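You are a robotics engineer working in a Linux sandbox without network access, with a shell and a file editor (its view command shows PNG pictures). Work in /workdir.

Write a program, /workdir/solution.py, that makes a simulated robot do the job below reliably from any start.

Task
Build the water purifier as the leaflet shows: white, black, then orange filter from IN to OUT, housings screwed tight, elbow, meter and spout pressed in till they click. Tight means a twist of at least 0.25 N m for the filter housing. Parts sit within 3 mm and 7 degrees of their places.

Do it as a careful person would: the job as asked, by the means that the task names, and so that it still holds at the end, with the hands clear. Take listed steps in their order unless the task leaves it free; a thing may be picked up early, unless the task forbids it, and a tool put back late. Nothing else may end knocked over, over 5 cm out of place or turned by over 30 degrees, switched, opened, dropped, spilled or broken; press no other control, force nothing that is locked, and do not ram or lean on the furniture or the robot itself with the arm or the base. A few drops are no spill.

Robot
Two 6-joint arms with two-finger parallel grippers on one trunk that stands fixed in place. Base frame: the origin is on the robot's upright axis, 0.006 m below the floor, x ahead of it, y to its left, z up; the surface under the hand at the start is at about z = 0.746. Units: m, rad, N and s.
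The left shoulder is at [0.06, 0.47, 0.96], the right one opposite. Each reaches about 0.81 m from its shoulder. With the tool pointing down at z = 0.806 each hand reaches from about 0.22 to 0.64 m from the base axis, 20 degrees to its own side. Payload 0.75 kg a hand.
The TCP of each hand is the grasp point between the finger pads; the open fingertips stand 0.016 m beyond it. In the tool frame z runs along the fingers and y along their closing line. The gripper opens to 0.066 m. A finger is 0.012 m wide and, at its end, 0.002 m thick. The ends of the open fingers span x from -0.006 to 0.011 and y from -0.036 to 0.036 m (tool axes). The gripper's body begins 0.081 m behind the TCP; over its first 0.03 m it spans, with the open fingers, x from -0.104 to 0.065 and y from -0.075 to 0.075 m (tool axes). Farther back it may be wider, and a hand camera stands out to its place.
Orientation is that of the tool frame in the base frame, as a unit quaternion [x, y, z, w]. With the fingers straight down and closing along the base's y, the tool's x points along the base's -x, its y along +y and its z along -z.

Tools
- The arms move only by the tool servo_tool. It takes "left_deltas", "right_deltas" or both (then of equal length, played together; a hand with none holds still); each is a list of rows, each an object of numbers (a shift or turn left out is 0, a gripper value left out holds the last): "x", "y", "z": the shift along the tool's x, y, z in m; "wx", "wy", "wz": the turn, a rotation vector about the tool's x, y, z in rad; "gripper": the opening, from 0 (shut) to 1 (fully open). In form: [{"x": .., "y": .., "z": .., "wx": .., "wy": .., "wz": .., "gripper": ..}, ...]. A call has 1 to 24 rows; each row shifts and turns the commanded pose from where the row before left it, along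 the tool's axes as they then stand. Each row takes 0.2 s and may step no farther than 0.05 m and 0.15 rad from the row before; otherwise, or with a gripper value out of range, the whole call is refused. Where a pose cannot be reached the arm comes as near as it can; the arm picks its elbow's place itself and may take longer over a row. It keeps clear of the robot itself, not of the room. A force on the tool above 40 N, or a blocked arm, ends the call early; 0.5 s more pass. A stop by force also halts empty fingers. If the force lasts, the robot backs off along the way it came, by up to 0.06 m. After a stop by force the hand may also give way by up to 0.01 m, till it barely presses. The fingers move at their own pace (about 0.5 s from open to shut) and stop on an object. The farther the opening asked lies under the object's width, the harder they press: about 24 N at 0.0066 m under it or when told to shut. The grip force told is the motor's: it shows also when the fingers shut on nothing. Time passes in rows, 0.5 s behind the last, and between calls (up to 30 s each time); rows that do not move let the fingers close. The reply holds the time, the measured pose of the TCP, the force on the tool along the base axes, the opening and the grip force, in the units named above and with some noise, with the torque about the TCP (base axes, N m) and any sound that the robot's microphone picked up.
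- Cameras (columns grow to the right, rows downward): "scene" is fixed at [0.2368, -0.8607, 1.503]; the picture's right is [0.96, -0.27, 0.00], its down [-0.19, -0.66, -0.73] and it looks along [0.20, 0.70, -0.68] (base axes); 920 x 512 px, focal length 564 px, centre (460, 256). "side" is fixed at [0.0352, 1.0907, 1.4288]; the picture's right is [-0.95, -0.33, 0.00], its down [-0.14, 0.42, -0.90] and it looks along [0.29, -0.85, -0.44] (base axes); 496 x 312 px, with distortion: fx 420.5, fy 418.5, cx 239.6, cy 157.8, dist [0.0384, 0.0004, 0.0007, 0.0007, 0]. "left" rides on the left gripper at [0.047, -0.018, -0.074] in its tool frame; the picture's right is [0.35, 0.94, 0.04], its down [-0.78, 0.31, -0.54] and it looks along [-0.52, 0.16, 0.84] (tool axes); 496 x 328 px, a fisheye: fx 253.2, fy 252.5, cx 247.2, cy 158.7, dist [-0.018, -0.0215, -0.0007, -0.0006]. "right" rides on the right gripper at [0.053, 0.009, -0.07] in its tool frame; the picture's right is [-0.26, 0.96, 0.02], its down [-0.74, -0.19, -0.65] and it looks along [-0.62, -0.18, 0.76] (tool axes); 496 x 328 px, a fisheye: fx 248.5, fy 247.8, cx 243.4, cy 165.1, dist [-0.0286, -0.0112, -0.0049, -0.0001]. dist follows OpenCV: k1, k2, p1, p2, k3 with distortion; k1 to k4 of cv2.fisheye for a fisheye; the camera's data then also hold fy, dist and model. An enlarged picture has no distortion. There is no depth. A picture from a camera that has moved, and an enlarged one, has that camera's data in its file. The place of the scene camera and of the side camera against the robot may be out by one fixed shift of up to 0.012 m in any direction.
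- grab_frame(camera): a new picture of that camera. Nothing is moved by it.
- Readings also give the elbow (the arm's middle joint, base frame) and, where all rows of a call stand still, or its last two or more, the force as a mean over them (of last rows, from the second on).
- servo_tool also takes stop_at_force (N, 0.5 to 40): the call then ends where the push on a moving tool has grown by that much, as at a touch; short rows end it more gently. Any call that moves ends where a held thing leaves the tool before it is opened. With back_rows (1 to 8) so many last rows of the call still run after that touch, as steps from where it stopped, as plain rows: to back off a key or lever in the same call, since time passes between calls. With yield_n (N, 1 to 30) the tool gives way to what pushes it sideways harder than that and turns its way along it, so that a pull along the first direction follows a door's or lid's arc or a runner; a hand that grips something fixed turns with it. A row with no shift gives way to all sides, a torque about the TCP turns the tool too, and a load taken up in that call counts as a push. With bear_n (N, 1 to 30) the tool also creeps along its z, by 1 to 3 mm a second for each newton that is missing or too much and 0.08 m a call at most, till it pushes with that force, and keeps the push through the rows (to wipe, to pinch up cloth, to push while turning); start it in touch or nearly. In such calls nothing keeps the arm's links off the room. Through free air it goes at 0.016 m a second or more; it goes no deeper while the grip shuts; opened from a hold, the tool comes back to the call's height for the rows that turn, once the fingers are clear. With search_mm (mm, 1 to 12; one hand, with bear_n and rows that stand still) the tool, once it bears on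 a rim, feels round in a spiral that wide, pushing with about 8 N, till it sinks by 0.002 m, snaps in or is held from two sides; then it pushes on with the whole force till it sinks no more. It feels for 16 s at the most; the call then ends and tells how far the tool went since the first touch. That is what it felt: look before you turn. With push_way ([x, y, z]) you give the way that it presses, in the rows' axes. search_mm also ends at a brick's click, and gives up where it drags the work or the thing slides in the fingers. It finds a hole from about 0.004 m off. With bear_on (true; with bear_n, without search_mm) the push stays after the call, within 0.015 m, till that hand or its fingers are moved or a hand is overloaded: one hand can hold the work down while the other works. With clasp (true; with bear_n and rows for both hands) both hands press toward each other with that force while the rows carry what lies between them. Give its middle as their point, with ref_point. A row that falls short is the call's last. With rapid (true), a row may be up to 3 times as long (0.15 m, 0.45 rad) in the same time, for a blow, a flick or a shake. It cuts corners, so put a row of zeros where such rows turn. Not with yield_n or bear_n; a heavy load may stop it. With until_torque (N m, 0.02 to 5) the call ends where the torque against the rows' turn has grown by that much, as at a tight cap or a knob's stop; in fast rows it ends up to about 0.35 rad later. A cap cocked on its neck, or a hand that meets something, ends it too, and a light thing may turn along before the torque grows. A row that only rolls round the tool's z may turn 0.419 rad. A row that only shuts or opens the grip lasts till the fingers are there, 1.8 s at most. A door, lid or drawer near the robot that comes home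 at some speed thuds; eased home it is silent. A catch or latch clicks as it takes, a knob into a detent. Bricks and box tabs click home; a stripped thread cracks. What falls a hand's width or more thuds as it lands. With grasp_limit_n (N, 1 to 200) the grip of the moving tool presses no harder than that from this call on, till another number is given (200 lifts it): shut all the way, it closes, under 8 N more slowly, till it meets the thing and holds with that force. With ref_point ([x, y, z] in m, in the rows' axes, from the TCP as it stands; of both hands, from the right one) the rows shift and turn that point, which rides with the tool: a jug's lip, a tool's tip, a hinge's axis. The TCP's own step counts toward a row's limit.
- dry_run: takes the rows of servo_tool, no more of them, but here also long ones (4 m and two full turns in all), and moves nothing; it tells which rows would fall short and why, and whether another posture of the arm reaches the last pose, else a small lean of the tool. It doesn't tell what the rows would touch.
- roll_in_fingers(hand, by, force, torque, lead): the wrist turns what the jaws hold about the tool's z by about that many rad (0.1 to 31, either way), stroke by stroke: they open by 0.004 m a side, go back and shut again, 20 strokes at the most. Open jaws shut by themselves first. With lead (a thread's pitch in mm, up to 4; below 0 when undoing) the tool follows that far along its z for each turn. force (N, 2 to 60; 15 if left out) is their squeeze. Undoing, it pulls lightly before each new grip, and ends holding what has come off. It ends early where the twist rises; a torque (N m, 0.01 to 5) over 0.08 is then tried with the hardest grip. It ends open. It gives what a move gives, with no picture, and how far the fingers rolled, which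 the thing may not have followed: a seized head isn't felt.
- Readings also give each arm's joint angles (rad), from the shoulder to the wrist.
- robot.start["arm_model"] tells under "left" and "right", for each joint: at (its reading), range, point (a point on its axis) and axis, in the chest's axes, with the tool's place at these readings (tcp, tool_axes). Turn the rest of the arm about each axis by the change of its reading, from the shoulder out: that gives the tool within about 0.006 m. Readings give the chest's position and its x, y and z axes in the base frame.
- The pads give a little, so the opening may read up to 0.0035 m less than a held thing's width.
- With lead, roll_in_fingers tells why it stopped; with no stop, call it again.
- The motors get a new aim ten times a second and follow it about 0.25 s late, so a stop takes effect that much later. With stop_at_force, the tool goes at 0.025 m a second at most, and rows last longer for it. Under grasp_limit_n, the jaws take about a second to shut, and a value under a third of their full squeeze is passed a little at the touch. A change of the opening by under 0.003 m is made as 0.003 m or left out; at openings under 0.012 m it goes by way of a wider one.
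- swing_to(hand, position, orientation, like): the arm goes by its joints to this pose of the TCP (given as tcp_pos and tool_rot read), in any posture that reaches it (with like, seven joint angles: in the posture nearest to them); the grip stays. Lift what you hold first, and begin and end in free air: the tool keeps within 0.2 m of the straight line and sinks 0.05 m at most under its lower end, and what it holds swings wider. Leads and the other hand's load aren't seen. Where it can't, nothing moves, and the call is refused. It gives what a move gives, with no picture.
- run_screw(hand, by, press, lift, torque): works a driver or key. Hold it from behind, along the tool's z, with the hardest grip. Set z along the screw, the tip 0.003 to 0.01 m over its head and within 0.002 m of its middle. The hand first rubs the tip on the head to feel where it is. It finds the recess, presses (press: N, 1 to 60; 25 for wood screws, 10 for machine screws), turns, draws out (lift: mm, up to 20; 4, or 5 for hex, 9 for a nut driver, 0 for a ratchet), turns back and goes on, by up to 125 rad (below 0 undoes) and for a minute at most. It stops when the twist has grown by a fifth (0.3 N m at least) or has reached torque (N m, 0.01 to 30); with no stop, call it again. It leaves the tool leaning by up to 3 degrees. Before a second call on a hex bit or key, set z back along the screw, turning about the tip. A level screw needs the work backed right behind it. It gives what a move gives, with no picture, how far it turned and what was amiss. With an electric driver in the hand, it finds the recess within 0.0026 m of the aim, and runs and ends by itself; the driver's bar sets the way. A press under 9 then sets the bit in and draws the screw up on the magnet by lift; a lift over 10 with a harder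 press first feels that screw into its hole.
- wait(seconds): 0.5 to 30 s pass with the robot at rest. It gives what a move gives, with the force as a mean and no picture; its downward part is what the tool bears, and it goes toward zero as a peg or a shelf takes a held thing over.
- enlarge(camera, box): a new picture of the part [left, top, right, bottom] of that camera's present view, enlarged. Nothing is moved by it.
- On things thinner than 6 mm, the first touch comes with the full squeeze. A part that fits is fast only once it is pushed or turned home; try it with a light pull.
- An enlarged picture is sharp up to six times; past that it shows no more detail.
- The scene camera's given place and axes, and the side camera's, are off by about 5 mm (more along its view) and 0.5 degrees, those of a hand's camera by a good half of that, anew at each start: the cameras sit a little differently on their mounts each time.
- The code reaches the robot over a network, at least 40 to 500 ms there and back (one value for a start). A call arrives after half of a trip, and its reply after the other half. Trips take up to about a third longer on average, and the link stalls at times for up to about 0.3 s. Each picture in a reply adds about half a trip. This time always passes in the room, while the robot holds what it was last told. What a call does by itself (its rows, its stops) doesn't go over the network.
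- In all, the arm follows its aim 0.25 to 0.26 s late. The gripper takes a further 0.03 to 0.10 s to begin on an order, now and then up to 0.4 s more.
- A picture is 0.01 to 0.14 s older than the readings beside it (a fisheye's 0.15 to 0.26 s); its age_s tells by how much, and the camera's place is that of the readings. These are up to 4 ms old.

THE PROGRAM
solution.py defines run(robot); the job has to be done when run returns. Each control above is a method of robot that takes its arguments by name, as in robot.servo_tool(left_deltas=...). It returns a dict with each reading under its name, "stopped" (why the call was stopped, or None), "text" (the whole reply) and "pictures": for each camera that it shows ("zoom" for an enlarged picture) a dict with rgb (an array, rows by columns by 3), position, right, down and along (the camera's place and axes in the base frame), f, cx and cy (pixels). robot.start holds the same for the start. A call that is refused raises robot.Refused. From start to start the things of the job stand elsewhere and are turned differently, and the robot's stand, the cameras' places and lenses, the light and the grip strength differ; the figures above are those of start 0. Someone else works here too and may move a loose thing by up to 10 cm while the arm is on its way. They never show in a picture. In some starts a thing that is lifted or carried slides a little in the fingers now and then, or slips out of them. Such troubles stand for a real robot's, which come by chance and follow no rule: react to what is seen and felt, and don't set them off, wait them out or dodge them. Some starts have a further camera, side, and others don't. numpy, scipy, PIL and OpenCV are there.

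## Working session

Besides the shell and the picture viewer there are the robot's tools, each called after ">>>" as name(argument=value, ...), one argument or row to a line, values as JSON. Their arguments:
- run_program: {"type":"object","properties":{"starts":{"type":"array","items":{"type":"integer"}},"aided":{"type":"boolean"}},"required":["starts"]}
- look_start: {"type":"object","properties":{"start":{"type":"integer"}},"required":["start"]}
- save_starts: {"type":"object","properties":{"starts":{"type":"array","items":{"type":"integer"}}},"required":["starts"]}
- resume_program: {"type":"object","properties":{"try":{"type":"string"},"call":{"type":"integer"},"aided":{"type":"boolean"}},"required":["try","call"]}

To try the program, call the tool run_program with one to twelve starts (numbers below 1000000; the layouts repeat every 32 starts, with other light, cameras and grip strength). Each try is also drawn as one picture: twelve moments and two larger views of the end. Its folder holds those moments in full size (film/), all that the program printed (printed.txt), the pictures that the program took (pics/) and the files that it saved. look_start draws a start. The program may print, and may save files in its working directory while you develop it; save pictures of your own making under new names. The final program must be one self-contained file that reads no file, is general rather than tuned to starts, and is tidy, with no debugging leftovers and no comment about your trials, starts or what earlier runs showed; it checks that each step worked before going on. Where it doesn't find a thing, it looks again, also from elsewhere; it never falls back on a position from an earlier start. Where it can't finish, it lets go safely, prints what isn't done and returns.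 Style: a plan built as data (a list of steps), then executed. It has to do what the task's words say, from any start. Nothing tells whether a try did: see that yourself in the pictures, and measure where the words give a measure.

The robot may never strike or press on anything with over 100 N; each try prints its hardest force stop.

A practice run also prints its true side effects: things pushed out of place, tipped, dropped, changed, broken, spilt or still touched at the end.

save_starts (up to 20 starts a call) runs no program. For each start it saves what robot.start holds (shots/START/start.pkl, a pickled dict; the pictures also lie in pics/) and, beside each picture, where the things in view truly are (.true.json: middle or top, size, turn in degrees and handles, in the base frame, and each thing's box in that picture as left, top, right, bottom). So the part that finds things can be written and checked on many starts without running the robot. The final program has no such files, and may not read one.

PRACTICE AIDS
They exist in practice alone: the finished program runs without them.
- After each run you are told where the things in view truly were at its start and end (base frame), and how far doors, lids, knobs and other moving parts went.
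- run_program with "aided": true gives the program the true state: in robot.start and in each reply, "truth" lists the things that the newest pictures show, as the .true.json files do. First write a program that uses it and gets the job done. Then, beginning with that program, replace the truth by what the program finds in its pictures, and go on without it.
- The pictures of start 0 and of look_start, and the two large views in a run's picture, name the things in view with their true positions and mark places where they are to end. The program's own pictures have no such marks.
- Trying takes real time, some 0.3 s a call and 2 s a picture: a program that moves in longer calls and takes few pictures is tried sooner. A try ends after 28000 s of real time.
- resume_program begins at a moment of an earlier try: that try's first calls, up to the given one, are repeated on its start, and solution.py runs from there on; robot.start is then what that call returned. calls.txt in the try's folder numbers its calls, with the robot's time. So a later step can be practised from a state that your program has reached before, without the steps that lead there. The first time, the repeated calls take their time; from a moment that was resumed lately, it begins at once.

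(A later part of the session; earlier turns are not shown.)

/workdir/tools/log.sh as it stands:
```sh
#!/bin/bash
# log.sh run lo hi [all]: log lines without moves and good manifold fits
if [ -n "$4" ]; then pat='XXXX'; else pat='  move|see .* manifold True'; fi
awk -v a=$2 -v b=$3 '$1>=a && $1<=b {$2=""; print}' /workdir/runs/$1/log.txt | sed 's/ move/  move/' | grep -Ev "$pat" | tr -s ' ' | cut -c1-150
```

```bash
cd /workdir && cat src/g_cell.py
```

```text
# ---------------------------------------------------------------------------------------------------- the cell

TABLE_HEIGHT = 0.746
SOCKET_DEPTH = 0.016
WORK_AREA = np.array([(0.18, -0.8), (0.95, 0.7)])
ANYWHERE = spreads(np.array([100, 100, 0]), 0)
# How far the table may lie off its place before a camera, as long as nothing has been seen.
FIRST_DOUBT = spreads(20 * Z, 0.8)
SEAT_DOUBT = spreads(np.array([1, 1, 3]), np.array([2, 2, 4]))
PORT_DOUBT = spreads(np.array([1, 1, 2]), np.array([2.5, 2.5, 9]))
INSERTS, FITTINGS = ("strainer", "restrictor"), ("elbow", "meter", "spout")
FIXTURES = ("manifold", "leaflet", "holder", "rack")
PARTS = ("housing", "housing", "housing", "white filter", "black filter", "orange filter", "ring", "ring", "ring",
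         "meter", "plug", "plug", "plug", "elbow", "restrictor", "strainer", "spout")

Sighting = namedtuple("Sighting", "worth fit place twin")


class Thing(Frame):
    """A thing of the job. It has no parent while its place is unknown; its depth is the rise that frees it."""

    def __init__(self, estimate, name):
        super().__init__(estimate, None, pose(), spreads(0, 0))
        self.name, self.depth, self.clicked, self.fitted = name, SOCKET_DEPTH, False, False
        self.last_seen, self.taken_from, self.blanks = None, None, []

    @property
    def kind(self):
        return KINDS[self.name]

    @property
    def shape(self):
        return self.kind.shape

    @property
    def middle(self):
        return apply(self.pose, self.shape.bounds[0])

    @property
    def missed_here(self):
        """Whether it has been sought in vain where it is now thought to be."""
        return any(norm(blank - self.middle) < 8 * MM for blank in self.blanks)

    def toppled_at(self, place):
        """Whether it is a small round part that is off its foot there; its lean is then hard to see in the fingers."""
        return self.kind.round and self.shape.bounds[1] < 0.035 and place[2, 2] < 0.8

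    def loosen_about(self, point, doubt):
        """Adds a doubt whose turns go about a point, which is given in the thing's own frame."""
        arm = lever(-self.local[:3, :3] @ point)
        self.loosen(arm @ doubt @ arm.T)

    def lose(self):
        self.last_seen, self.depth = self.middle, SOCKET_DEPTH
        self.set(None, pose(), spreads(0, 0))


def rest_doubt(kind, place, shift, yaw):
    """The doubt of a thing that rests on a level face, from that of its shift (mm) and of its yaw (degrees)."""
    if abs(place[2, 2]) > 0.99:
        return spreads(np.array([shift, shift, 0.3]), np.array([0.1, 0.1, 0 if kind.round else yaw]))
    tilt = 0.4 if kind.round and abs(place[2, 2]) < 0.1 else 5
    return spreads(np.array([shift, shift, 0.3 * tilt + 0.2]), np.array([tilt, tilt, yaw]))


def in_the_way(screen, screen_place, shape, place):
    """Whether the screen may hide some of the shape from a camera at the origin."""
    (a, a_radius), (b, b_radius) = screen.bounds, shape.bounds
    a, b = apply(screen_place, a), apply(place, b)
    if norm(a) < a_radius or norm(b) < b_radius:
        return True
    return (norm(a) - a_radius < norm(b) + b_radius
            and angle_between(a, b) < np.arcsin(a_radius / norm(a)) + np.arcsin(b_radius / norm(b)))


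class Cell:
    """What is known of the table, the things on it, the cameras and the arms, and the looking that tells it."""

    def __init__(self, robot):
        self.robot, self.estimate = robot, Estimate()
        self.table = Frame(self.estimate, None, pose(TABLE_HEIGHT * Z), spreads(10 * Z, 0))
        self.arms = {side: Arm(self.estimate, side, robot.start) for side in HANDS}
        self.lenses = dict(robot.start["pictures"])
        self.fixed_cameras = [name for name in self.lenses if name not in HANDS]
        self.cameras = {name: Frame(self.estimate, None, picture_pose(self.lenses[name]), spreads(10, 0.6))
                        for name in self.fixed_cameras}
        self.cameras.update({side: arm.camera for side, arm in self.arms.items()})
        self.things = [Thing(self.estimate, name) for name in FIXTURES + PARTS]
        self.manifold, self.leaflet, self.holder, self.rack = self.things[:len(FIXTURES)]
        self.ground = None

    @property
    def known(self):
        return [thing for thing in self.things if thing.parent]

    @property
    def missing(self):
        return [thing for thing in self.things if not thing.parent and thing.name in PARTS]

    @property
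    def loose(self):
        return [thing for thing in self.known if thing.parent is self.table and thing.name in PARTS]

    def named(self, name):
        return [thing for thing in self.things if thing.name == name]

    def arm_with(self, thing):
        return next((arm for arm in self.arms.values() if arm.load is thing), None)

    @contextlib.contextmanager
    def without(self, things):
        """Leaves these loose things out of account for a while."""
        for thing in things:
            thing.parent = None
        try:
            yield
        finally:
            for thing in things:
                thing.parent = self.table

    def mark_ground(self):
        """The table is known to lie at least between the things that stand on it."""
        self.ground = ConvexHull([thing.middle[:2] for thing in self.known if thing is not self.leaflet])

    def read(self, reply):
        for side, arm in self.arms.items():
            arm.read(arm.tool_in(reply))
            arm.opening = reply[f"{side}_opening"]

    def enlarge(self, name, low, high):
        size = np.array(self.lenses[name]["rgb"].shape[1::-1])
        low, high = np.maximum(low, 0), np.minimum(high, size)
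        if (high - low).min() < 16:
            return None
        picture = self.robot.enlarge(camera=name, box=[int(edge) for edge in (*low, *high)])["pictures"]["zoom"]
        if name in HANDS:
            self.arms[name].read(picture_pose(picture) @ inverse(self.arms[name].mount))
        return picture

    def photo(self, name, point, radius):
        """A view of the ball round the point, or None if that camera does not face it."""
        lens, (x, y, z) = self.lenses[name], apply(inverse(self.cameras[name].pose), point)
        if z < 0.02:
            return None
        off = np.arctan2(np.hypot(x, y), z) if lens.get("model") == "fisheye" else np.hypot(x, y) / z
        pixel = lens["f"] * off * unit((x, y)) + (lens["cx"], lens["cy"])
        half = np.clip(lens["f"] * np.arctan(radius / norm((x, y, z))), 20, 170)
        picture = self.enlarge(name, pixel - half, pixel + half)
        return picture and View(picture, self.cameras[name])

    def panorama(self, name):
        """A view of all that the camera shows; a fixed camera's is pieced together from enlarged pictures."""
        lens = self.lenses[name]
        size, centre = np.array(lens["rgb"].shape[1::-1]), np.array([lens["cx"], lens["cy"]])
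        if name in HANDS:
            return View(self.enlarge(name, size * (0.12, 0.03), size * (0.88, 0.97)), self.cameras[name])
        zoom = int(np.clip(round(1200 / lens["f"]), 2, 3))
        whole = {"rgb": cv2.resize(lens["rgb"], None, fx=zoom, fy=zoom) * 0, "f": zoom * lens["f"],
                 "cx": zoom * centre[0], "cy": zoom * centre[1]}
        for corner in itertools.product(range(zoom), repeat=2):
            tile = self.enlarge(name, size * corner / zoom - 6, size * np.add(corner, 1) / zoom + 6)
            scale = whole["f"] / tile["f"]
            warp = np.c_[scale * np.eye(2), zoom * centre - 0.5 - scale * (np.array([tile["cx"], tile["cy"]]) - 0.5)]
            cv2.warpAffine(tile["rgb"], warp, whole["rgb"].shape[1::-1], whole["rgb"], cv2.INTER_CUBIC,
                           cv2.BORDER_TRANSPARENT)
        return View(whole, self.cameras[name])

    def screens(self, camera, but=None):
        """The shapes that may hide something from the camera, and their places in its frame."""
        screens = [(stand_shape(), pose())] + [(thing.shape, thing.pose) for thing in self.known if thing is not but]
        screens += [screen for arm in self.arms.values() for screen in arm.screens(camera is arm.camera)]
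        back = inverse(camera.pose)
        return [(shape, back @ place) for shape, place in screens]

    def screens_for(self, camera, thing, place):
        return [screen for screen in self.screens(camera, thing) if in_the_way(*screen, thing.shape, place)]

    def showing(self, name, points, but=None):
        """The share of the points that lie open to the camera."""
        lens, points = self.lenses[name], apply(inverse(self.cameras[name].pose), points)
        limits = np.array(lens["rgb"].shape[1::-1]) / 2 / lens["f"]
        limits = np.tan(limits) if lens.get("model") == "fisheye" else limits
        shown = (np.abs(points[:, :2]) < limits * points[:, 2:]).all(1)
        for screen, place in self.screens(self.cameras[name], but):
            back = inverse(place)
            shown[shown] = ~screen.hides(apply(back, points[shown]), back[:3, 3])
        return shown.mean()

    def see(self, view, thing):
        """Takes in what the view shows of the thing: True if it is there, False if not, None if that can't be told."""
        expected, doubt = self.estimate.doubt(thing, view.camera)
        screens = self.screens_for(view.camera, thing, expected)
        sight = view.sight(thing.shape, expected, screens)
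        if sight.weights.sum() < 10 or sight.share < (0.03 if thing is self.manifold else 0.15):
            return None
        twins = thing.kind.twins if thing.parent is self.table else ()
        fit, twin = view.find_any(thing.shape, expected, doubt, screens, twins)
        if convincing(fit):
            thing.hand_over(thing.parent, twin)
            if self.estimate.take_fit(thing, view.camera, fit, 40):
                return True
        return False if sight.share > 0.5 else None

    def see_fingers(self, view, arm):
        expected, doubt = self.estimate.doubt(arm.hand, view.camera)
        fit = view.find(fingers_shape(round(arm.opening / MM)), expected, doubt)
        return convincing(fit) and self.estimate.take_fit(arm.hand, view.camera, fit, 40)

    def watch(self, thing, cameras, others=(), radius=None):
        """Looks closely at the thing, and at the others beside it; gives the verdicts of the cameras that have one."""
        verdicts = []
        for name in cameras:
            if self.showing(name, apply(thing.pose, thing.shape.edges[::4, :3]), thing) > 0.15:
                view = self.photo(name, thing.middle, radius or thing.shape.bounds[1] + 0.015)
                if view:
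                    for other in others:
                        self.see(view, other)
                    verdicts.append(self.see(view, thing))
        return [verdict for verdict in verdicts if verdict is not None]

    def levels(self, spots, highest):
        """How many mm above the table a thing would rest at each of the spots, given in the table's frame."""
        levels = np.zeros(len(spots))
        for base, low, high, height in ((self.rack, (-30, -125), (30, 125), RACK_HEIGHT),
                                        (self.manifold, (-44, -170), (-16, 170), TAB_HEIGHT),
                                        (self.manifold, (-100, -147), (40, 147), MANIFOLD_HEIGHT)):
            if base.parent and height <= highest:
                local = apply(inverse(base.local), spots)[:, :2] / MM
                levels[((local > low) & (local < high)).all(1)] = height
        return levels

    def cells(self, view, thing, step, near, levels):
        """The spots where the thing might rest in the view, in the table's frame, and their pixels."""
        low, high = WORK_AREA if near is None else np.clip([near[0][:2] - near[1], near[0][:2] + near[1]], *WORK_AREA)
        spots = np.stack(np.meshgrid(*(np.arange(a, b, step) for a, b in zip(low, high)), [0]), -1).reshape(-1, 3)
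        spots[:, 2] = np.maximum(self.levels(spots, levels[1]), levels[0]) * MM
        points = apply(inverse(view.camera.pose) @ self.table.pose, spots + min(thing.shape.bounds[1] / 2, 0.03) * Z)
        spots, points = spots[view.shows(points)], points[view.shows(points)]
        pixels = view.project(points)
        if thing.shape.chief_colour and len(spots):
            unlike = (view.layer(thing.shape.chief_colour, 2) < 0.45).astype(np.uint8)
            apart = cv2.distanceTransform(unlike, cv2.DIST_L2, 3)[tuple((pixels[:, ::-1] / 2).astype(int).T)]
            close = apart < thing.shape.bounds[1] * view.focal / points[:, 2] / 2
            spots, pixels = spots[close], pixels[close]
        return spots, pixels

    def guesses(self, view, thing, down, step, spots, pixels):
        """The poses on the table, with that way down, at which the view looks most like the thing."""
        shape, to_camera = thing.shape, inverse(view.camera.pose) @ self.table.pose
        yaws = np.arange(-45, 46, 5) if thing.name in FIXTURES else np.arange(0, 360, 12)
        rests = np.array([pose(rotation=turn(yaw * DEG * Z)) @ resting(shape, down)
                          for yaw in ((0,) if thing.kind.round and abs(down[2]) == 1 else yaws)])
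        scores, choices = np.zeros(len(spots)), np.zeros(len(spots), int)
        patches = np.c_[pixels // (0.16 * view.focal), np.arange(len(spots)) // 30000] @ (1, 1e3, 1e6)
        for patch in np.unique(patches):
            here = np.flatnonzero(patches == patch)
            middle = spots[here].mean(0)
            for i, rest in enumerate(rests):
                sight = view.sight(shape, to_camera @ shifted(rest, middle))
                if sight.share > 0.4 and shape.chief_colour in (0, *sight.spot_colours):
                    found = view.search(sight, (spots[here] - middle) @ to_camera[:3, :3].T, step, 0.25)
                    choices[here[found > scores[here]]] = i
                    scores[here] = np.maximum(scores[here], found)
        likely, unlikely = np.split(np.argsort(-scores), [2000])
        scores[unlikely] = 0
        middles = apply(to_camera, spots[likely] + apply(rests[0], shape.bounds[0])[2] * Z)
        for screen, place in self.screens(view.camera):
            back = inverse(place)
            scores[likely[screen.hides(apply(back, middles), back[:3, 3], -2 * MM)]] = 0
        best = peaks(spots, scores, min(0.8 * shape.bounds[1], 0.03), 8, 0.08)
        return [shifted(rests[choices[i]], spots[i]) for i in best]

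    def ruled_out(self, thing, place):
        """Whether the thing would cut into another at that place on the table, or was twice sought there in vain."""
        points = thing.shape.edges[:, :3]
        points = apply(self.table.pose @ place, points[(points[:, 2] > SOCKET_DEPTH) | (thing.name not in FITTINGS)])
        middle = apply(self.table.pose @ place, thing.shape.bounds[0])
        return (any((other.shape.distance(apply(inverse(other.pose), points)) < -3 * MM).mean() > 0.05
                    or (other.name == thing.name and norm(other.middle - middle) < 0.02) for other in self.known)
                or sum(norm(blank - middle) < 8 * MM for blank in thing.blanks) > 1)

    def try_place(self, view, thing, place, doubt, reach):
        """The fit of the thing near a place on the table, if it has the thing's colours and enough of it shows."""
        to_camera = inverse(view.camera.pose) @ self.table.pose
        expected, spun = to_camera @ place, both(to_camera[:3, :3])
        doubt = spun @ (doubt + FIRST_DOUBT * (thing is self.manifold)) @ spun.T
        screens = self.screens_for(view.camera, thing, expected)
        fit, twin = ((view.fit(thing.shape, expected, expected, doubt, screens, reach), pose()) if reach
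                     else view.find_any(thing.shape, expected, doubt, screens, thing.kind.twins))
        if fit and fit.seen_share > view.least_share and fit.colour_share > 0.25 and quality(fit) > 0.33:
            return Sighting(quality(fit) * min(1, 0.4 + fit.seen_share), fit, inverse(to_camera) @ fit.pose, twin)
        return None

    def choose(self, name, view, things, places, doubts, reach):
        """Puts the things, which are alike, at the places that fit the view best and stand a closer look."""
        things, rough, close = list(things), [], []
        for place, doubt in zip(places, doubts):
            sighting = self.try_place(view, things[0], place, doubt, reach)
            if sighting and not self.ruled_out(things[0], sighting.place):
                rough.append((sighting, place, doubt))
        for sighting, place, doubt in sorted(rough, key=lambda entry: -entry[0].worth)[:len(things) + 3]:
            middle, radius = things[0].shape.bounds
            zoom = self.photo(name, apply(self.table.pose @ sighting.place, middle), radius + 0.015)
            sighting = zoom and self.try_place(zoom, things[0], place, doubt, None)
            if sighting and convincing(sighting.fit) and sighting.fit.edge_share > 0.58:
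                close.append((sighting, place, doubt))
                if sum(entry[0].fit.edge_share > 0.8 for entry in close) >= len(things):
                    break
        for sighting, place, doubt in sorted(close, key=lambda entry: -entry[0].worth):
            if things and not self.ruled_out(things[0], sighting.place):
                thing = things.pop(0)
                thing.set(self.table, place, doubt + ANYWHERE)
                thing.hand_over(self.table, sighting.twin)
                self.estimate.take_fit(thing, view.camera, sighting.fit, np.inf)

    def search(self, name, view, things, downs, near=None, levels=(0, TAB_HEIGHT)):
        """Looks for the things, which are alike, all over the view or within near, a point and a distance, on what
        lies between the two levels (mm above the table)."""
        thing, (middle, radius) = things[0], things[0].shape.bounds
        step = np.clip(radius / 10, 2 * MM, 9 * MM if thing in (self.manifold, self.leaflet) else 5 * MM)
        cells = self.cells(view, thing, step, near, levels)
        places = [place for down in downs for place in self.guesses(view, thing, down, step, *cells)]
        arms = [lever(-place[:3, :3] @ middle) for place in places]
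        shift = 25 if thing is self.manifold else 2 + step / MM
        doubts = [arm @ rest_doubt(thing.kind, place, shift, 6) @ arm.T for arm, place in zip(arms, places)]
        self.choose(name, view, things, places, doubts, step)

    def place_rack(self):
        """The rack lies under the row of rings."""
        rings = [ring.local[:3, 3] for ring in self.named("ring") if ring.parent is self.table]
        if len(rings) == 3 and not self.rack.parent:
            middle = np.mean(rings, axis=0)
            place = pose(middle * (1, 1, 0), turn((yaw_of(np.linalg.svd(rings - middle)[2][0]) + np.pi / 2) * Z))
            self.rack.set(self.manifold, inverse(self.manifold.local) @ place, spreads(np.array([3, 3, 0]), 2 * Z))
            self.rack.hand_over(self.table)

    def survey(self, name, view, any_face=False):
        """Looks for the things that have no known place, as they are laid out for the job or else on any face.

        A hand's camera is trusted only with what lies near it and mostly open to it."""
        near = None
        if name in HANDS:
            near, view.least_share = (view.camera.pose[:3, 3], 0.33), 0.7
        for kind in dict.fromkeys(("manifold", "leaflet") + PARTS[:-1] + ("holder", "spout")):
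            things, downs = [thing for thing in self.named(kind) if not thing.parent], KINDS[kind].downs
            if not things or not (self.manifold.parent or kind == "manifold"):
                continue
            if kind == "ring":
                self.search(name, view, things, downs, near, (RACK_HEIGHT, RACK_HEIGHT))
                self.place_rack()
            elif kind == "leaflet":
                self.search(name, view, things, downs, (apply(self.manifold.pose, 0.25 * X), 0.2))
            elif kind != "spout":
                self.search(name, view, things, downs if any_face or kind == "elbow" else downs[:1], near)
            else:
                self.search_sockets(name, view, things[0])

    def search_sockets(self, name, view, fitting):
        """Looks for a fitting in the holder and in the ports, but for the ways in which it would be seen edge-on."""
        to_camera, nowhere = inverse(view.camera.pose) @ self.table.pose, np.zeros((1, 3))
        feet = [apply(self.manifold.local, np.array(top) * MM - SOCKET_DEPTH * Z) for top in PORTS.values()]
        if self.holder.parent:
            feet += [apply(self.holder.local, np.array([0, y, SOCKET_FLOOR]) * MM) for y in HOLDER_SOCKETS]
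        places = [pose(foot, turn(yaw * DEG * Z)) for foot in feet for yaw in range(0, 360, 10)]
        places = [place for place in places if abs(unit(inverse(to_camera @ place)[:3, 3])[1]) > 0.4]
        screens = self.screens(view.camera)
        sights = [view.sight(fitting.shape, to_camera @ place, screens) for place in places]
        scores = [view.search(sight, nowhere, 4 * MM)[0] * (sight.share > 0.3) for sight in sights]
        places = [places[i] for i in np.argsort(scores)[::-1][:8]]
        doubt = spreads(np.array([1.5, 1.5, 1]), np.array([2, 2, 8]))
        self.choose(name, view, [fitting], places, [doubt] * len(places), 4 * MM)


def convincing(fit):
    return fit is not None and fit.edge_share > 0.5 and quality(fit) > 0.42
```

```bash
cd /workdir && tools/log.sh 038_start109 0 9999 | grep -i "meter" | head -70
```

```text
23 search scene meter 0/1 0.1s
43 search side meter 0/1 0.3s
58 search left meter 0/1 0.3s
63 search left meter 0/1 0.3s
68 search left meter 0/1 0.3s
72 search left meter 0/1 0.3s
88 search right meter 0/1 0.1s
91 search right meter 0/1 0.1s
94 search right meter 0/1 0.2s
98 search right meter 0/1 0.2s
103 search scene meter 0/1 2.3s
112 search side meter 0/1 2.6s
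117 search left meter 0/1 4.8s
121 search left meter 0/1 7.5s
124 search left meter 0/1 4.1s
128 search left meter 0/1 7.6s
132 search right meter 0/1 3.0s
136 search right meter 0/1 3.4s
139 search right meter 0/1 3.6s
143 search right meter 0/1 3.1s
143 MISSING ['meter']
1092 STEP 24 bring the spout over early if the meter would bar its way
1092 STEP 25 click the meter into its port
1099 search scene meter 0/1 2.2s
1109 search side meter 0/1 2.7s
1117 search left meter 0/1 2.3s
1124 search left meter 0/1 2.6s
1128 search left meter 0/1 2.8s
1135 search left meter 0/1 1.6s
1141 search right meter 0/1 2.0s
1145 search right meter 0/1 1.9s
1148 search right meter 0/1 2.0s
1152 search right meter 0/1 1.8s
1152 LOCATED meter False None
1152 TROUBLE the meter was not found
1157 search scene meter 0/1 1.8s
1167 search side meter 0/1 2.1s
1173 search left meter 0/1 2.0s
1180 search left meter 0/1 2.3s
1184 search left meter 0/1 2.5s
1191 search left meter 0/1 1.8s
1199 search right meter 0/1 2.4s
1203 search right meter 0/1 2.2s
1206 search right meter 0/1 2.2s
1211 search right meter 0/1 1.4s
1211 LOCATED meter False None
1211 TROUBLE the meter was not found
1217 search scene meter 0/1 2.1s
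1227 search side meter 0/1 2.4s
1233 search left meter 0/1 2.2s
1240 search left meter 0/1 2.6s
1244 search left meter 0/1 2.9s
1251 search left meter 0/1 2.0s
1259 search right meter 0/1 2.2s
1263 search right meter 0/1 2.1s
1266 search right meter 0/1 2.4s
1269 search right meter 0/1 1.6s
1269 LOCATED meter False None
1269 TROUBLE the meter was not found
1274 search scene meter 0/1 2.1s
1284 search side meter 0/1 2.4s
1290 search left meter 0/1 2.5s
1297 search left meter 0/1 2.6s
1302 search left meter 0/1 2.7s
1309 search left meter 0/1 2.2s
1317 search right meter 0/1 2.3s
1321 search right meter 0/1 2.4s
1324 search right meter 0/1 2.5s
1329 search right meter 0/1 1.8s
1329 LOCATED meter False None
```

```bash
cd /workdir && cat src/b_shape.py src/d_view.py
```

```text
# ------------------------------------------------------------------------------------------------------ shapes

# log(red / green), log(blue / green), the leeway of each, and the range of log(brightness)
COLOURS = {
    "any": (0.0, 0.0, 99, 99, 0.0, 9.0),
    "white": (0.03, -0.08, 0.17, 0.18, 4.7, 9.0),
    "grey": (0.02, -0.04, 0.14, 0.15, 4.45, 5.45),
    "black": (0.06, -0.08, 0.18, 0.18, 0.0, 4.15),
    "red": (0.72, -0.18, 0.24, 0.17, 4.2, 9.0),
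    "orange": (0.36, -0.85, 0.22, 0.38, 3.7, 4.9),
    "brass": (0.38, -1.25, 0.22, 0.6, 3.6, 9.0),
    "yellow": (0.17, -1.0, 0.2, 0.42, 4.45, 9.0),
    "green": (-0.56, -0.43, 0.36, 0.26, 3.7, 9.0),
    "blue": (-0.42, 0.3, 0.33, 0.24, 3.8, 9.0),
    "purple": (0.38, 0.42, 0.3, 0.35, 3.8, 9.0),
    "wood": (0.13, -0.42, 0.17, 0.25, 4.4, 9.0),
}
COLOUR_NAMES = list(COLOURS)
COLOUR_TABLE = np.array(list(COLOURS.values()), np.float32)


class Shape:
    """The form of a thing, given in mm: its edges, its solids and spots of its colours. A top-lit thing shows its
    colour only where it faces up; elsewhere it mirrors the table or lies in its own shade."""

    def __init__(self, spacing=2.0, top_lit=False):
        self.spacing, self.top_lit = spacing, top_lit
        self.edges = np.zeros((0, 9))
        self.spots = np.zeros((0, 4))
        self.rods = np.zeros((0, 7))
        self.hulls = []
        self.colour = "any"

    def _add_edges(self, points, tangents, radius, pitch):
        extras = np.tile((radius * MM, pitch * MM, COLOUR_NAMES.index(self.colour)), (len(points), 1))
        self.edges = np.vstack([self.edges, np.c_[points * MM, unit(tangents), extras]])

    def _count(self, length, least=1):
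        return max(least, int(length / self.spacing + 0.4321))

    def path(self, points, radius=0.0):
        """A sharp edge through the points or, with a radius, both outlines of a tube round them."""
        points = np.asarray(points, float)
        steps = np.diff(points, axis=0)
        for side in (radius, -radius) if radius else (0.0,):
            self._add_edges(points[:-1] + steps / 2, steps, side, np.linalg.norm(steps, axis=1).mean())

    def line(self, a, b, radius=0.0):
        self.path(np.linspace(a, b, self._count(norm(np.subtract(a, b))) + 1), radius)

    def loop(self, corners, radius=0.0):
        for a, b in zip(corners, np.roll(corners, 1, axis=0)):
            self.line(a, b, radius)

    def circle(self, centre, radius, axis=Z, thickness=0.0):
        count = self._count(2 * np.pi * radius, 20)
        points = ring_of(centre, radius, axis, count)
        for side in (thickness, -thickness) if thickness else (0.0,):
            self._add_edges(points, cross(axis, points - centre), side, 2 * np.pi * radius / count)

    def rod(self, a, b, radius):
        self.rods = np.vstack([self.rods, np.r_[a, b, radius] * MM])

    def hull(self, corners):
        corners = np.asarray(corners, float) * MM
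        self.hulls.append((corners, np.unique(ConvexHull(corners).equations.round(7), axis=0)))

    def paint(self, points):
        points = np.asarray(points, float) * MM
        if self.colour != "any":
            self.spots = np.vstack([self.spots, np.c_[points, np.full(len(points), COLOUR_NAMES.index(self.colour))]])

    def drum(self, radius, low, high, at=(0, 0, 0), axis=Z, rims=(True, True), painted=True):
        """A cylinder from low to high along the axis."""
        a, b = np.add(at, low * axis), np.add(at, high * axis)
        self.rod(a, b, radius)
        self.line(a, b, radius)
        for end, sharp in zip((a, b), rims):
            if sharp:
                self.circle(end, radius, axis)
        if painted:
            for share in (0.5,) if high - low < 30 else (0.2, 0.5, 0.8):
                self.paint(ring_of(a + share * (b - a), radius, axis, 10))

    def face(self, radius, height, depth, at=(0, 0, 0), axis=Z, painted=0.6):
        """The round face that a chamfer of this depth leaves; it is painted at that share of its radius."""
        centre = np.add(at, height * axis)
        self.rod(centre - depth * axis, centre, radius)
        self.circle(centre, radius, axis)
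        if painted:
            self.paint(ring_of(centre, painted * radius, axis, 6))

    def block(self, x, y, z):
        self.hull(list(itertools.product(x, y, z)))
        outline = [(x[0], y[0]), (x[1], y[0]), (x[1], y[1]), (x[0], y[1])]
        for height in z:
            self.loop([(*corner, height) for corner in outline])

    def pipe(self, points, radius):
        self.path(points, radius)
        for a, b in zip(points[:-1:2], points[2::2]):
            self.rod(a, b, radius - 0.3)

    def bounds(self):
        """The middle and the radius of a ball that holds the shape."""
        points = np.vstack([self.edges[:, :3], self.rods[:, :3], self.rods[:, 3:6]] + [h[0] for h in self.hulls])
        pads = np.zeros(len(points))
        pads[:len(self.edges) + 2 * len(self.rods)] = np.r_[np.abs(self.edges[:, 6]), np.tile(self.rods[:, 6], 2)]
        middle = (points.min(0) + points.max(0)) / 2
        return middle, float((np.linalg.norm(points - middle, axis=1) + pads).max())

    def skin(self):
        """Points all over the round solids."""
        return np.vstack([ring_of(centre, rod[6], unit(rod[3:6] - rod[:3]), 12 if rod[6] > 4 * MM else 4)
                          for rod in self.rods
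                          for centre in np.linspace(rod[:3], rod[3:6], 2 + int(norm(rod[3:6] - rod[:3]) / 0.02))])

    def spot_normals(self):
        spots, ways = self.spots[:, :3], 1.5 * MM * np.eye(3)
        return unit(np.stack([self.distance(spots + way) - self.distance(spots - way) for way in ways], 1))

    def chief_colour(self):
        return np.bincount(self.spots[:, 3].astype(int), minlength=1).argmax()

    def hides(self, points, eye, margin=-0.35 * MM):
        """Which points the solids hide from the eye, all in the shape's frame."""
        rays = eye - points
        hidden = np.zeros(len(points), bool)
        with np.errstate(divide="ignore", invalid="ignore"):
            if len(self.rods):
                starts, spans, radii = self.rods[:, :3], self.rods[:, 3:6] - self.rods[:, :3], self.rods[:, 6]
                axes, lengths = unit(spans), np.linalg.norm(spans, axis=1)
                height, climb = points @ axes.T - (starts * axes).sum(1), rays @ axes.T
                a = (rays ** 2).sum(1)[:, None] - climb ** 2 + 1e-14
                b = (points * rays).sum(1)[:, None] - rays @ starts.T - height * climb
                c = ((points ** 2).sum(1)[:, None] - 2 * points @ starts.T + (starts ** 2).sum(1) - height ** 2
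                     - (radii + margin) ** 2)
                root = np.sqrt(b * b - a * c)
                slack = max(margin, -0.05 * MM)
                foot, top = (-slack - height) / climb, (lengths + slack - height) / climb
                enter = np.maximum(np.maximum((-b - root) / a, np.minimum(foot, top)), 0)
                leave = np.minimum(np.minimum((-b + root) / a, np.maximum(foot, top)), 1)
                hidden |= (enter < leave).any(1)
            for _, planes in self.hulls:
                climb = rays @ planes[:, :3].T
                crossing = (margin - planes[:, 3] - points @ planes[:, :3].T) / climb
                enter = np.where(climb < 0, crossing, 0).max(1)
                leave = np.where(climb >= 0, crossing, 1).min(1)
                hidden |= np.maximum(enter, 0) < np.minimum(leave, 1)
        return hidden

    def outline(self, eye):
        """The edge points as they appear from the eye, in the shape's frame."""
        points, tangents, radii = self.edges[:, :3], self.edges[:, 3:6], self.edges[:, 6:7]
        toward = eye - points
        toward -= tangents * (toward * tangents).sum(1, keepdims=True)
        ratio = np.minimum(np.abs(radii) / (np.linalg.norm(toward, axis=1, keepdims=True) + 1e-9), 1)
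        toward = unit(toward)
        return points + np.abs(radii) * ratio * toward + radii * np.sqrt(1 - ratio ** 2) * cross(tangents, toward)

    def distance(self, points):
        """How far each point lies from the solids, at the least; below zero inside them."""
        gaps = np.full(len(points), np.inf)
        if len(self.rods):
            middles, spans = (self.rods[:, :3] + self.rods[:, 3:6]) / 2, self.rods[:, 3:6] - self.rods[:, :3]
            axes = unit(spans)
            height = points @ axes.T - (middles * axes).sum(1)
            square = (points ** 2).sum(1)[:, None] - 2 * points @ middles.T + (middles ** 2).sum(1) - height ** 2
            out = np.sqrt(np.maximum(square, 0)) - self.rods[:, 6]
            up = np.abs(height) - np.linalg.norm(spans, axis=1) / 2
            gaps = np.where((out > 0) & (up > 0), np.hypot(out, up), np.maximum(out, up)).min(1)
        for _, planes in self.hulls:
            gaps = np.minimum(gaps, (points @ planes[:, :3].T + planes[:, 3]).max(1))
        return gaps

# ---------------------------------------------------------------------------------------------------- pictures

CONTRASTS = np.array([[0.33, 0.34, 0.33], [1, -1, 0], [0.5, 0.5, -1]], np.float32).T
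Sight = namedtuple("Sight", "points pixels normals weights colours spots spot_colours share")
Fit = namedtuple("Fit", "pose information pull edge_share colour_share seen_share extent count")


def likeness(rgb, colour):
    """How well, from 0 to 1, the pixels match the colour, which is a row of the colour table."""
    logs = np.log(np.maximum(rgb, 0) + 12)
    bright = np.log(np.maximum(rgb @ CONTRASTS[:, 0], 0) + 12)
    off = (((logs[..., 0] - logs[..., 1] - colour[..., 0]) / colour[..., 2]) ** 2
           + ((logs[..., 2] - logs[..., 1] - colour[..., 1]) / colour[..., 3]) ** 2
           + (np.maximum(np.maximum(colour[..., 4] - bright, bright - colour[..., 5]), 0) / 0.25) ** 2)
    return 1 / (1 + off * off)


def sample(image, pixels, border=cv2.BORDER_CONSTANT, method=cv2.INTER_LINEAR):
    return cv2.remap(image, np.clip(pixels, -9, 9999).astype(np.float32), None, method, borderMode=border)


def balanced(normals, weights):
    """Weights that sum to one and let no single direction of edges outweigh the others."""
    some = slice(None, None, 1 + len(weights) // 100)
    alike = np.square(np.square(np.square(normals @ normals[some].T))) @ weights[some] / weights[some].sum()
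    weights = weights / (alike + 0.05)
    return weights / weights.sum()


def main_colours(sight):
    counts = np.bincount(sight.spot_colours, minlength=1)
    return np.flatnonzero(counts > 0.2 * counts.sum())


def picture_pose(picture):
    u, _, vt = np.linalg.svd(np.c_[picture["right"], picture["down"], picture["along"]])
    return pose(picture["position"], u @ vt)


class View:
    """A picture without distortion. Its poses and points are in the frame of its camera; a thing counts as found in
    it only if the least share of its edges shows."""

    def __init__(self, picture, camera):
        self.camera, self.least_share = camera, 0.3
        self.image = cv2.GaussianBlur(picture["rgb"].astype(np.float32), (0, 0), 0.7)
        self.size = np.array(self.image.shape[1::-1])
        self.focal = float(picture["f"])
        self.centre = np.array([picture["cx"], picture["cy"]]) - 0.5
        self.layers = {}

    def project(self, points):
        return points[..., :2] * (self.focal / np.maximum(points[..., 2:], MM)) + self.centre

    def shows(self, points, border=4):
        pixels = self.project(points)
        return (points[..., 2] > 0.02) & (pixels > border).all(-1) & (pixels < self.size - 1 - border).all(-1)

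    def layer(self, name, shrink):
        """The picture, its edge directions or its likeness to a colour, made smaller by that factor."""
        if (name, shrink) == ("image", 1):
            return self.image
        if (name, shrink) not in self.layers:
            while sum(layer.nbytes for layer in self.layers.values()) > 5e7:
                del self.layers[next(iter(self.layers))]
            if name == "image":
                layer = cv2.resize(self.image, None, fx=1 / shrink, fy=1 / shrink, interpolation=cv2.INTER_AREA)
            elif name == "edges":
                a = b = 0
                for contrast in CONTRASTS.T[::-1]:
                    mixed = self.layer("image", shrink) @ contrast
                    dx, dy = (cv2.Sobel(mixed, -1, *order, scale=0.25) for order in ((1, 0), (0, 1)))
                    a, b = a + dx * dx - dy * dy, b + 2 * dx * dy
                scale = 1 / (cv2.magnitude(a, b) + (0.09 * (mixed + 40)) ** 2)
                layer = cv2.GaussianBlur(cv2.merge([a * scale, b * scale]), (0, 0), 0.8)
            else:
                layer = np.vstack([likeness(strip, COLOUR_TABLE[name])
                                   for strip in np.array_split(self.layer("image", shrink), 8)])
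            self.layers[name, shrink] = layer
        return self.layers[name, shrink]

    def sight(self, shape, place, screens=()):
        """What shows of the shape at that place, behind the screens, which are pairs of a shape and its place."""
        eye = inverse(place)[:3, 3]
        local = np.vstack([shape.outline(eye), shape.spots[:, :3]])
        points, count = apply(place, local), len(shape.edges)
        facing = ~shape.hides(local, eye)
        if shape.bounds[1] > 0.04:
            facing[facing] = ~shape.hides(local[facing] + 0.05 * unit(eye - local[facing]), eye, 3 * MM)
        facing[count:] &= (shape.spot_normals * unit(eye - local[count:])).sum(1) > 0.2
        if shape.top_lit:
            facing[count:] &= shape.spot_normals @ (self.camera.pose @ place)[2, :3] > 0.7
        seen = facing & self.shows(points)
        for screen, screen_place in screens:
            back = inverse(screen_place)
            seen[seen] = ~screen.hides(apply(back, points[seen]), back[:3, 3], MM)
        spots, points = points[count:][seen[count:]], points[:count]
        pixels = self.project(points)
        strides = self.project(points + shape.edges[:, 3:6] @ place[:3, :3].T * shape.edges[:, 7:8]) - pixels
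        lengths = np.linalg.norm(strides, axis=1)
        normals, keep = unit(strides)[:, ::-1] * (-1, 1), seen[:count]
        return Sight(points[keep], pixels[keep], normals[keep], np.minimum(lengths[keep] / 4, 1),
                     shape.edges[keep, 8].astype(int), spots, shape.spots[seen[count:], 3].astype(int),
                     keep.sum() / max(facing[:count].sum(), 1))

    def _read(self, name, shrink, points, shifts):
        x, y, z = (np.add.outer(a, b, dtype=np.float32) for a, b in zip(shifts.T, points.T))
        scale, centre = self.focal / shrink / np.maximum(z, MM), ((self.centre + 0.5) / shrink - 0.5).tolist()
        return cv2.remap(self.layer(name, shrink), (x * scale + centre[0]).astype(np.float32, copy=False),
                         (y * scale + centre[1]).astype(np.float32, copy=False), cv2.INTER_LINEAR)

    def colour_scores(self, sight, shifts, shrink=1):
        """How well the colours of the sight match the picture after each of the shifts."""
        shares = []
        for colour in main_colours(sight):
            spots = sight.spots[sight.spot_colours == colour]
            shares.append(self._read(colour, shrink, spots[::1 + len(spots) // 12], shifts).mean(1))
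        return (np.mean(shares, axis=0) + np.min(shares, axis=0)) / 2 if shares else np.full(len(shifts), 0.7)

    def search(self, sight, shifts, step, least_colour=0.0):
        """How well the sight matches the picture after each of the shifts, which lie a step apart."""
        scores = np.zeros(len(shifts))
        if len(sight.points) < 10:
            return scores
        shrink = 2.0 ** (max(0, round(2 * np.log2(step * self.focal / sight.points[:, 2].mean() / 1.5))) / 2)
        colours = self.colour_scores(sight, shifts, shrink)
        likely = np.flatnonzero(colours >= least_colour)
        if len(likely):
            some = slice(None, None, 1 + len(sight.points) // 120)
            (x, y), weights = sight.normals[some].T, balanced(sight.normals[some], sight.weights[some])
            edges = self._read("edges", shrink, sight.points[some], shifts[likely])
            match = np.maximum(edges[..., 0] * (x * x - y * y) + edges[..., 1] * (2 * x * y), -0.1)
            scores[likely] = match @ weights * (0.3 + 0.7 * colours[likely])
        return scores

    def match(self, sight, spread):
        """For each edge point, how far along its normal the best edge of the picture lies, and how clear that is."""
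        steps = np.arange(-np.ceil(2 * spread) - 3, np.ceil(2 * spread) + 3.1, 0.5)
        lines = sight.pixels[:, None] + sight.normals[:, None] * steps[:, None]
        along = (sight.normals[:, ::-1] * (1, -1))[:, None]
        profiles = sum(sample(self.image, lines + k * along, cv2.BORDER_REPLICATE, cv2.INTER_CUBIC)
                       for k in (-1, 0, 1)) / 3
        slope = np.linalg.norm((profiles[:, 4:] - profiles[:, :-4]) @ CONTRASTS, axis=2)
        before, here, after = slope[:, :-2], slope[:, 1:-1], slope[:, 2:]
        contrast = here / (profiles[:, 3:-3] @ CONTRASTS[:, 0] + 40)
        alike = likeness(profiles, COLOUR_TABLE[sight.colours][:, None])
        bounding = 0.35 + 0.4 * np.abs(alike[:, 6:] - alike[:, :-6]) + 0.25 * np.maximum(alike[:, 6:], alike[:, :-6])
        clear = ((here >= before) & (here > after) & (contrast > 0.03)) * contrast / (contrast + 0.1) * bounding
        best = (np.arange(len(clear)), (clear * np.exp(-0.5 * (steps[3:-3] / spread) ** 2)).argmax(1))
        bend = np.minimum(before[best] - 2 * here[best] + after[best], -1e-6)
        return steps[3:-3][best[1]] + np.clip(0.25 * (before[best] - after[best]) / bend, -0.5, 0.5), clear[best]

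    def slopes(self, sight, pivot):
        """How each edge point moves along its normal with a twist about the pivot."""
        points = sight.points
        rates = np.c_[sight.normals, -(sight.normals * points[:, :2]).sum(1) / points[:, 2]]
        rates *= self.focal / points[:, 2:]
        return np.c_[rates, cross(points - pivot, rates)]

    def fit(self, shape, place, expected, doubt, screens=(), reach=2 * MM):
        """Draws the shape from the place onto the edges within reach; the expected place and its doubt restrain it."""
        restraint = np.linalg.inv(doubt + np.diag(np.square([0.3 * MM] * 3 + [0.3 * DEG] * 3)))
        sight = self.sight(shape, place, screens)
        if len(sight.points) < 12:
            return None
        scale = self.focal / np.median(sight.points[:, 2])
        noise = np.hypot(0.4, 0.15 * MM * scale)
        for spread in np.geomspace(np.clip(reach * scale, 2.5, 12), 1.0 + noise / 2, 5):
            offsets, clear = self.match(sight, spread)
            slopes, twist, gone = self.slopes(sight, place[:3, 3]), np.zeros(6), twist_between(expected, place)
            for _ in range(3):
                weights = clear * sight.weights / (1 + ((offsets - slopes @ twist) / (0.6 * spread)) ** 2) ** 1.5
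                weights *= 30 / max(weights.sum(), 8) / noise ** 2
                information = slopes.T @ (slopes * weights[:, None])
                twist = np.linalg.solve(information + restraint, slopes.T @ (weights * offsets) - restraint @ gone)
            offsets = offsets - slopes @ twist
            share = balanced(sight.normals, sight.weights) @ ((clear > 0.1) & (np.abs(offsets) < 0.6 + noise))
            place = nudged(place, twist)
            sight = self.sight(shape, place, screens)
            if len(sight.points) < 12:
                return None
        spots = sample(self.image, self.project(sight.spots)[None])[0] if len(sight.spots) else np.zeros((0, 3))
        alike = likeness(spots, COLOUR_TABLE[sight.spot_colours])
        colours = [alike[sight.spot_colours == colour].mean() for colour in main_colours(sight)]
        return Fit(place, information, slopes.T @ (weights * offsets), share, min(colours, default=0.7), sight.share,
                   2 * norm(sight.pixels.std(0)) / scale, sight.weights.sum())

    def find(self, shape, expected, doubt, screens=()):
        """The best fit of the shape within the doubt of the expected place, if any."""
        sight = self.sight(shape, expected, screens)
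        if len(sight.points) < 12:
            return None
        middle = sight.points.mean(0)
        scale = self.focal / middle[2]
        extent = norm(sight.pixels.std(0)) / scale
        slopes = self.slopes(sight, middle) / scale
        moves = slopes.T @ slopes / len(slopes)
        bends = moves[3:, 3:] - moves[3:, :2] @ np.linalg.solve(moves[:2, :2] + 1e-4 * np.eye(2), moves[:2, 3:])
        root = np.linalg.cholesky(doubt[3:, 3:] + 1e-10 * np.eye(3))
        strengths, ways = np.linalg.eigh(root.T @ bends @ root)
        blur, widest = np.sqrt(np.maximum(strengths[1:], 0)) * 2
        blur = max(blur, 2 / scale, widest / 5)
        swing = doubt[:, 3:] @ np.linalg.solve(root.T, ways[:, 2])
        turns = int(1.3 * widest / blur)
        narrow = doubt - np.outer(swing, swing) * (1 - 1 / (1 + 2 * turns) ** 2)
        arm = lever(middle - expected[:3, 3])[:3]
        shifts, odds, step = shift_grid(arm @ narrow @ arm.T, middle, extent, max(1.5 / scale, 0.4 * MM, blur / 2))
        guesses, scores = [], []
        for sigmas in np.arange(-turns, turns + 1) * 2 * blur / max(widest, 1e-9):
            place = nudged(expected, swing * sigmas)
            found = self.search(self.sight(shape, place, screens) if sigmas else sight, shifts, step)
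            found *= 1 - 0.02 * (odds + sigmas ** 2)
            for i in peaks(shifts, found, 3 * step + blur, 2, 0):
                guesses.append(shifted(place, shifts[i]))
                scores.append(found[i])
        fits = [self.fit(shape, guesses[i], expected, doubt, screens, step + blur)
                for i in np.argsort(scores)[::-1][:3] if scores[i] > 0.8 * max(scores)]
        return max(filter(None, fits), key=quality, default=None)

    def find_any(self, shape, expected, doubt, screens, twins):
        """The best fit of the shape at the expected place or at a twin of that, and the offset of its place."""
        best = self.find(shape, expected, doubt, screens), pose()
        for twin in twins:
            arm = lever(expected[:3, :3] @ twin[:3, 3])
            fit = self.find(shape, expected @ twin, arm @ doubt @ arm.T, screens)
            if fit and (not best[0] or outdoes(fit, best[0])):
                best = fit, twin
        return best


def shift_grid(covariance, middle, extent, finest):
    """Shifts that fill the doubt of a thing's place in the camera, their squared sigmas, and their step."""
    squash = np.diag([1, 1, extent / norm(middle)]) @ turn_onto(Z, unit(middle)).T
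    variances, ways = np.linalg.eigh(squash @ covariance @ squash.T)
    widths = 3 * np.sqrt(np.maximum(variances, 1e-12))
    step = max(finest, np.sqrt(widths[1] * widths[2]) / 20, np.prod(widths) ** (1 / 3) / 7)
    lines = [np.arange(-count, count + 1) * step for count in np.round(widths / step).astype(int)]
    cells = np.stack(np.meshgrid(*lines), -1).reshape(-1, 3)
    odds = np.sum((3 * cells / (widths + step)) ** 2, axis=1)
    return cells[odds <= 9] @ ways.T @ np.linalg.inv(squash).T, odds[odds <= 9], step


def quality(fit):
    return fit.edge_share * (0.5 + 0.5 * fit.colour_share)


def outdoes(fit, other):
    """Whether a fit is clearly better than another; it speaks for a fit if it explains many more edges."""
    more = np.log(fit.count / other.count)
    return quality(fit) + 0.6 * (more - np.clip(more, -0.2, 0.2)) > quality(other) + 0.02


def peaks(places, scores, apart, count, least):
    """The indices of the best scores whose places lie apart."""
    scores, best = np.array(scores, float), []
    while len(best) < count and len(scores) and scores.max() >= least:
        best.append(scores.argmax())
        scores[np.linalg.norm(places - places[best[-1]], axis=1) < apart] = -np.inf
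    return best
```

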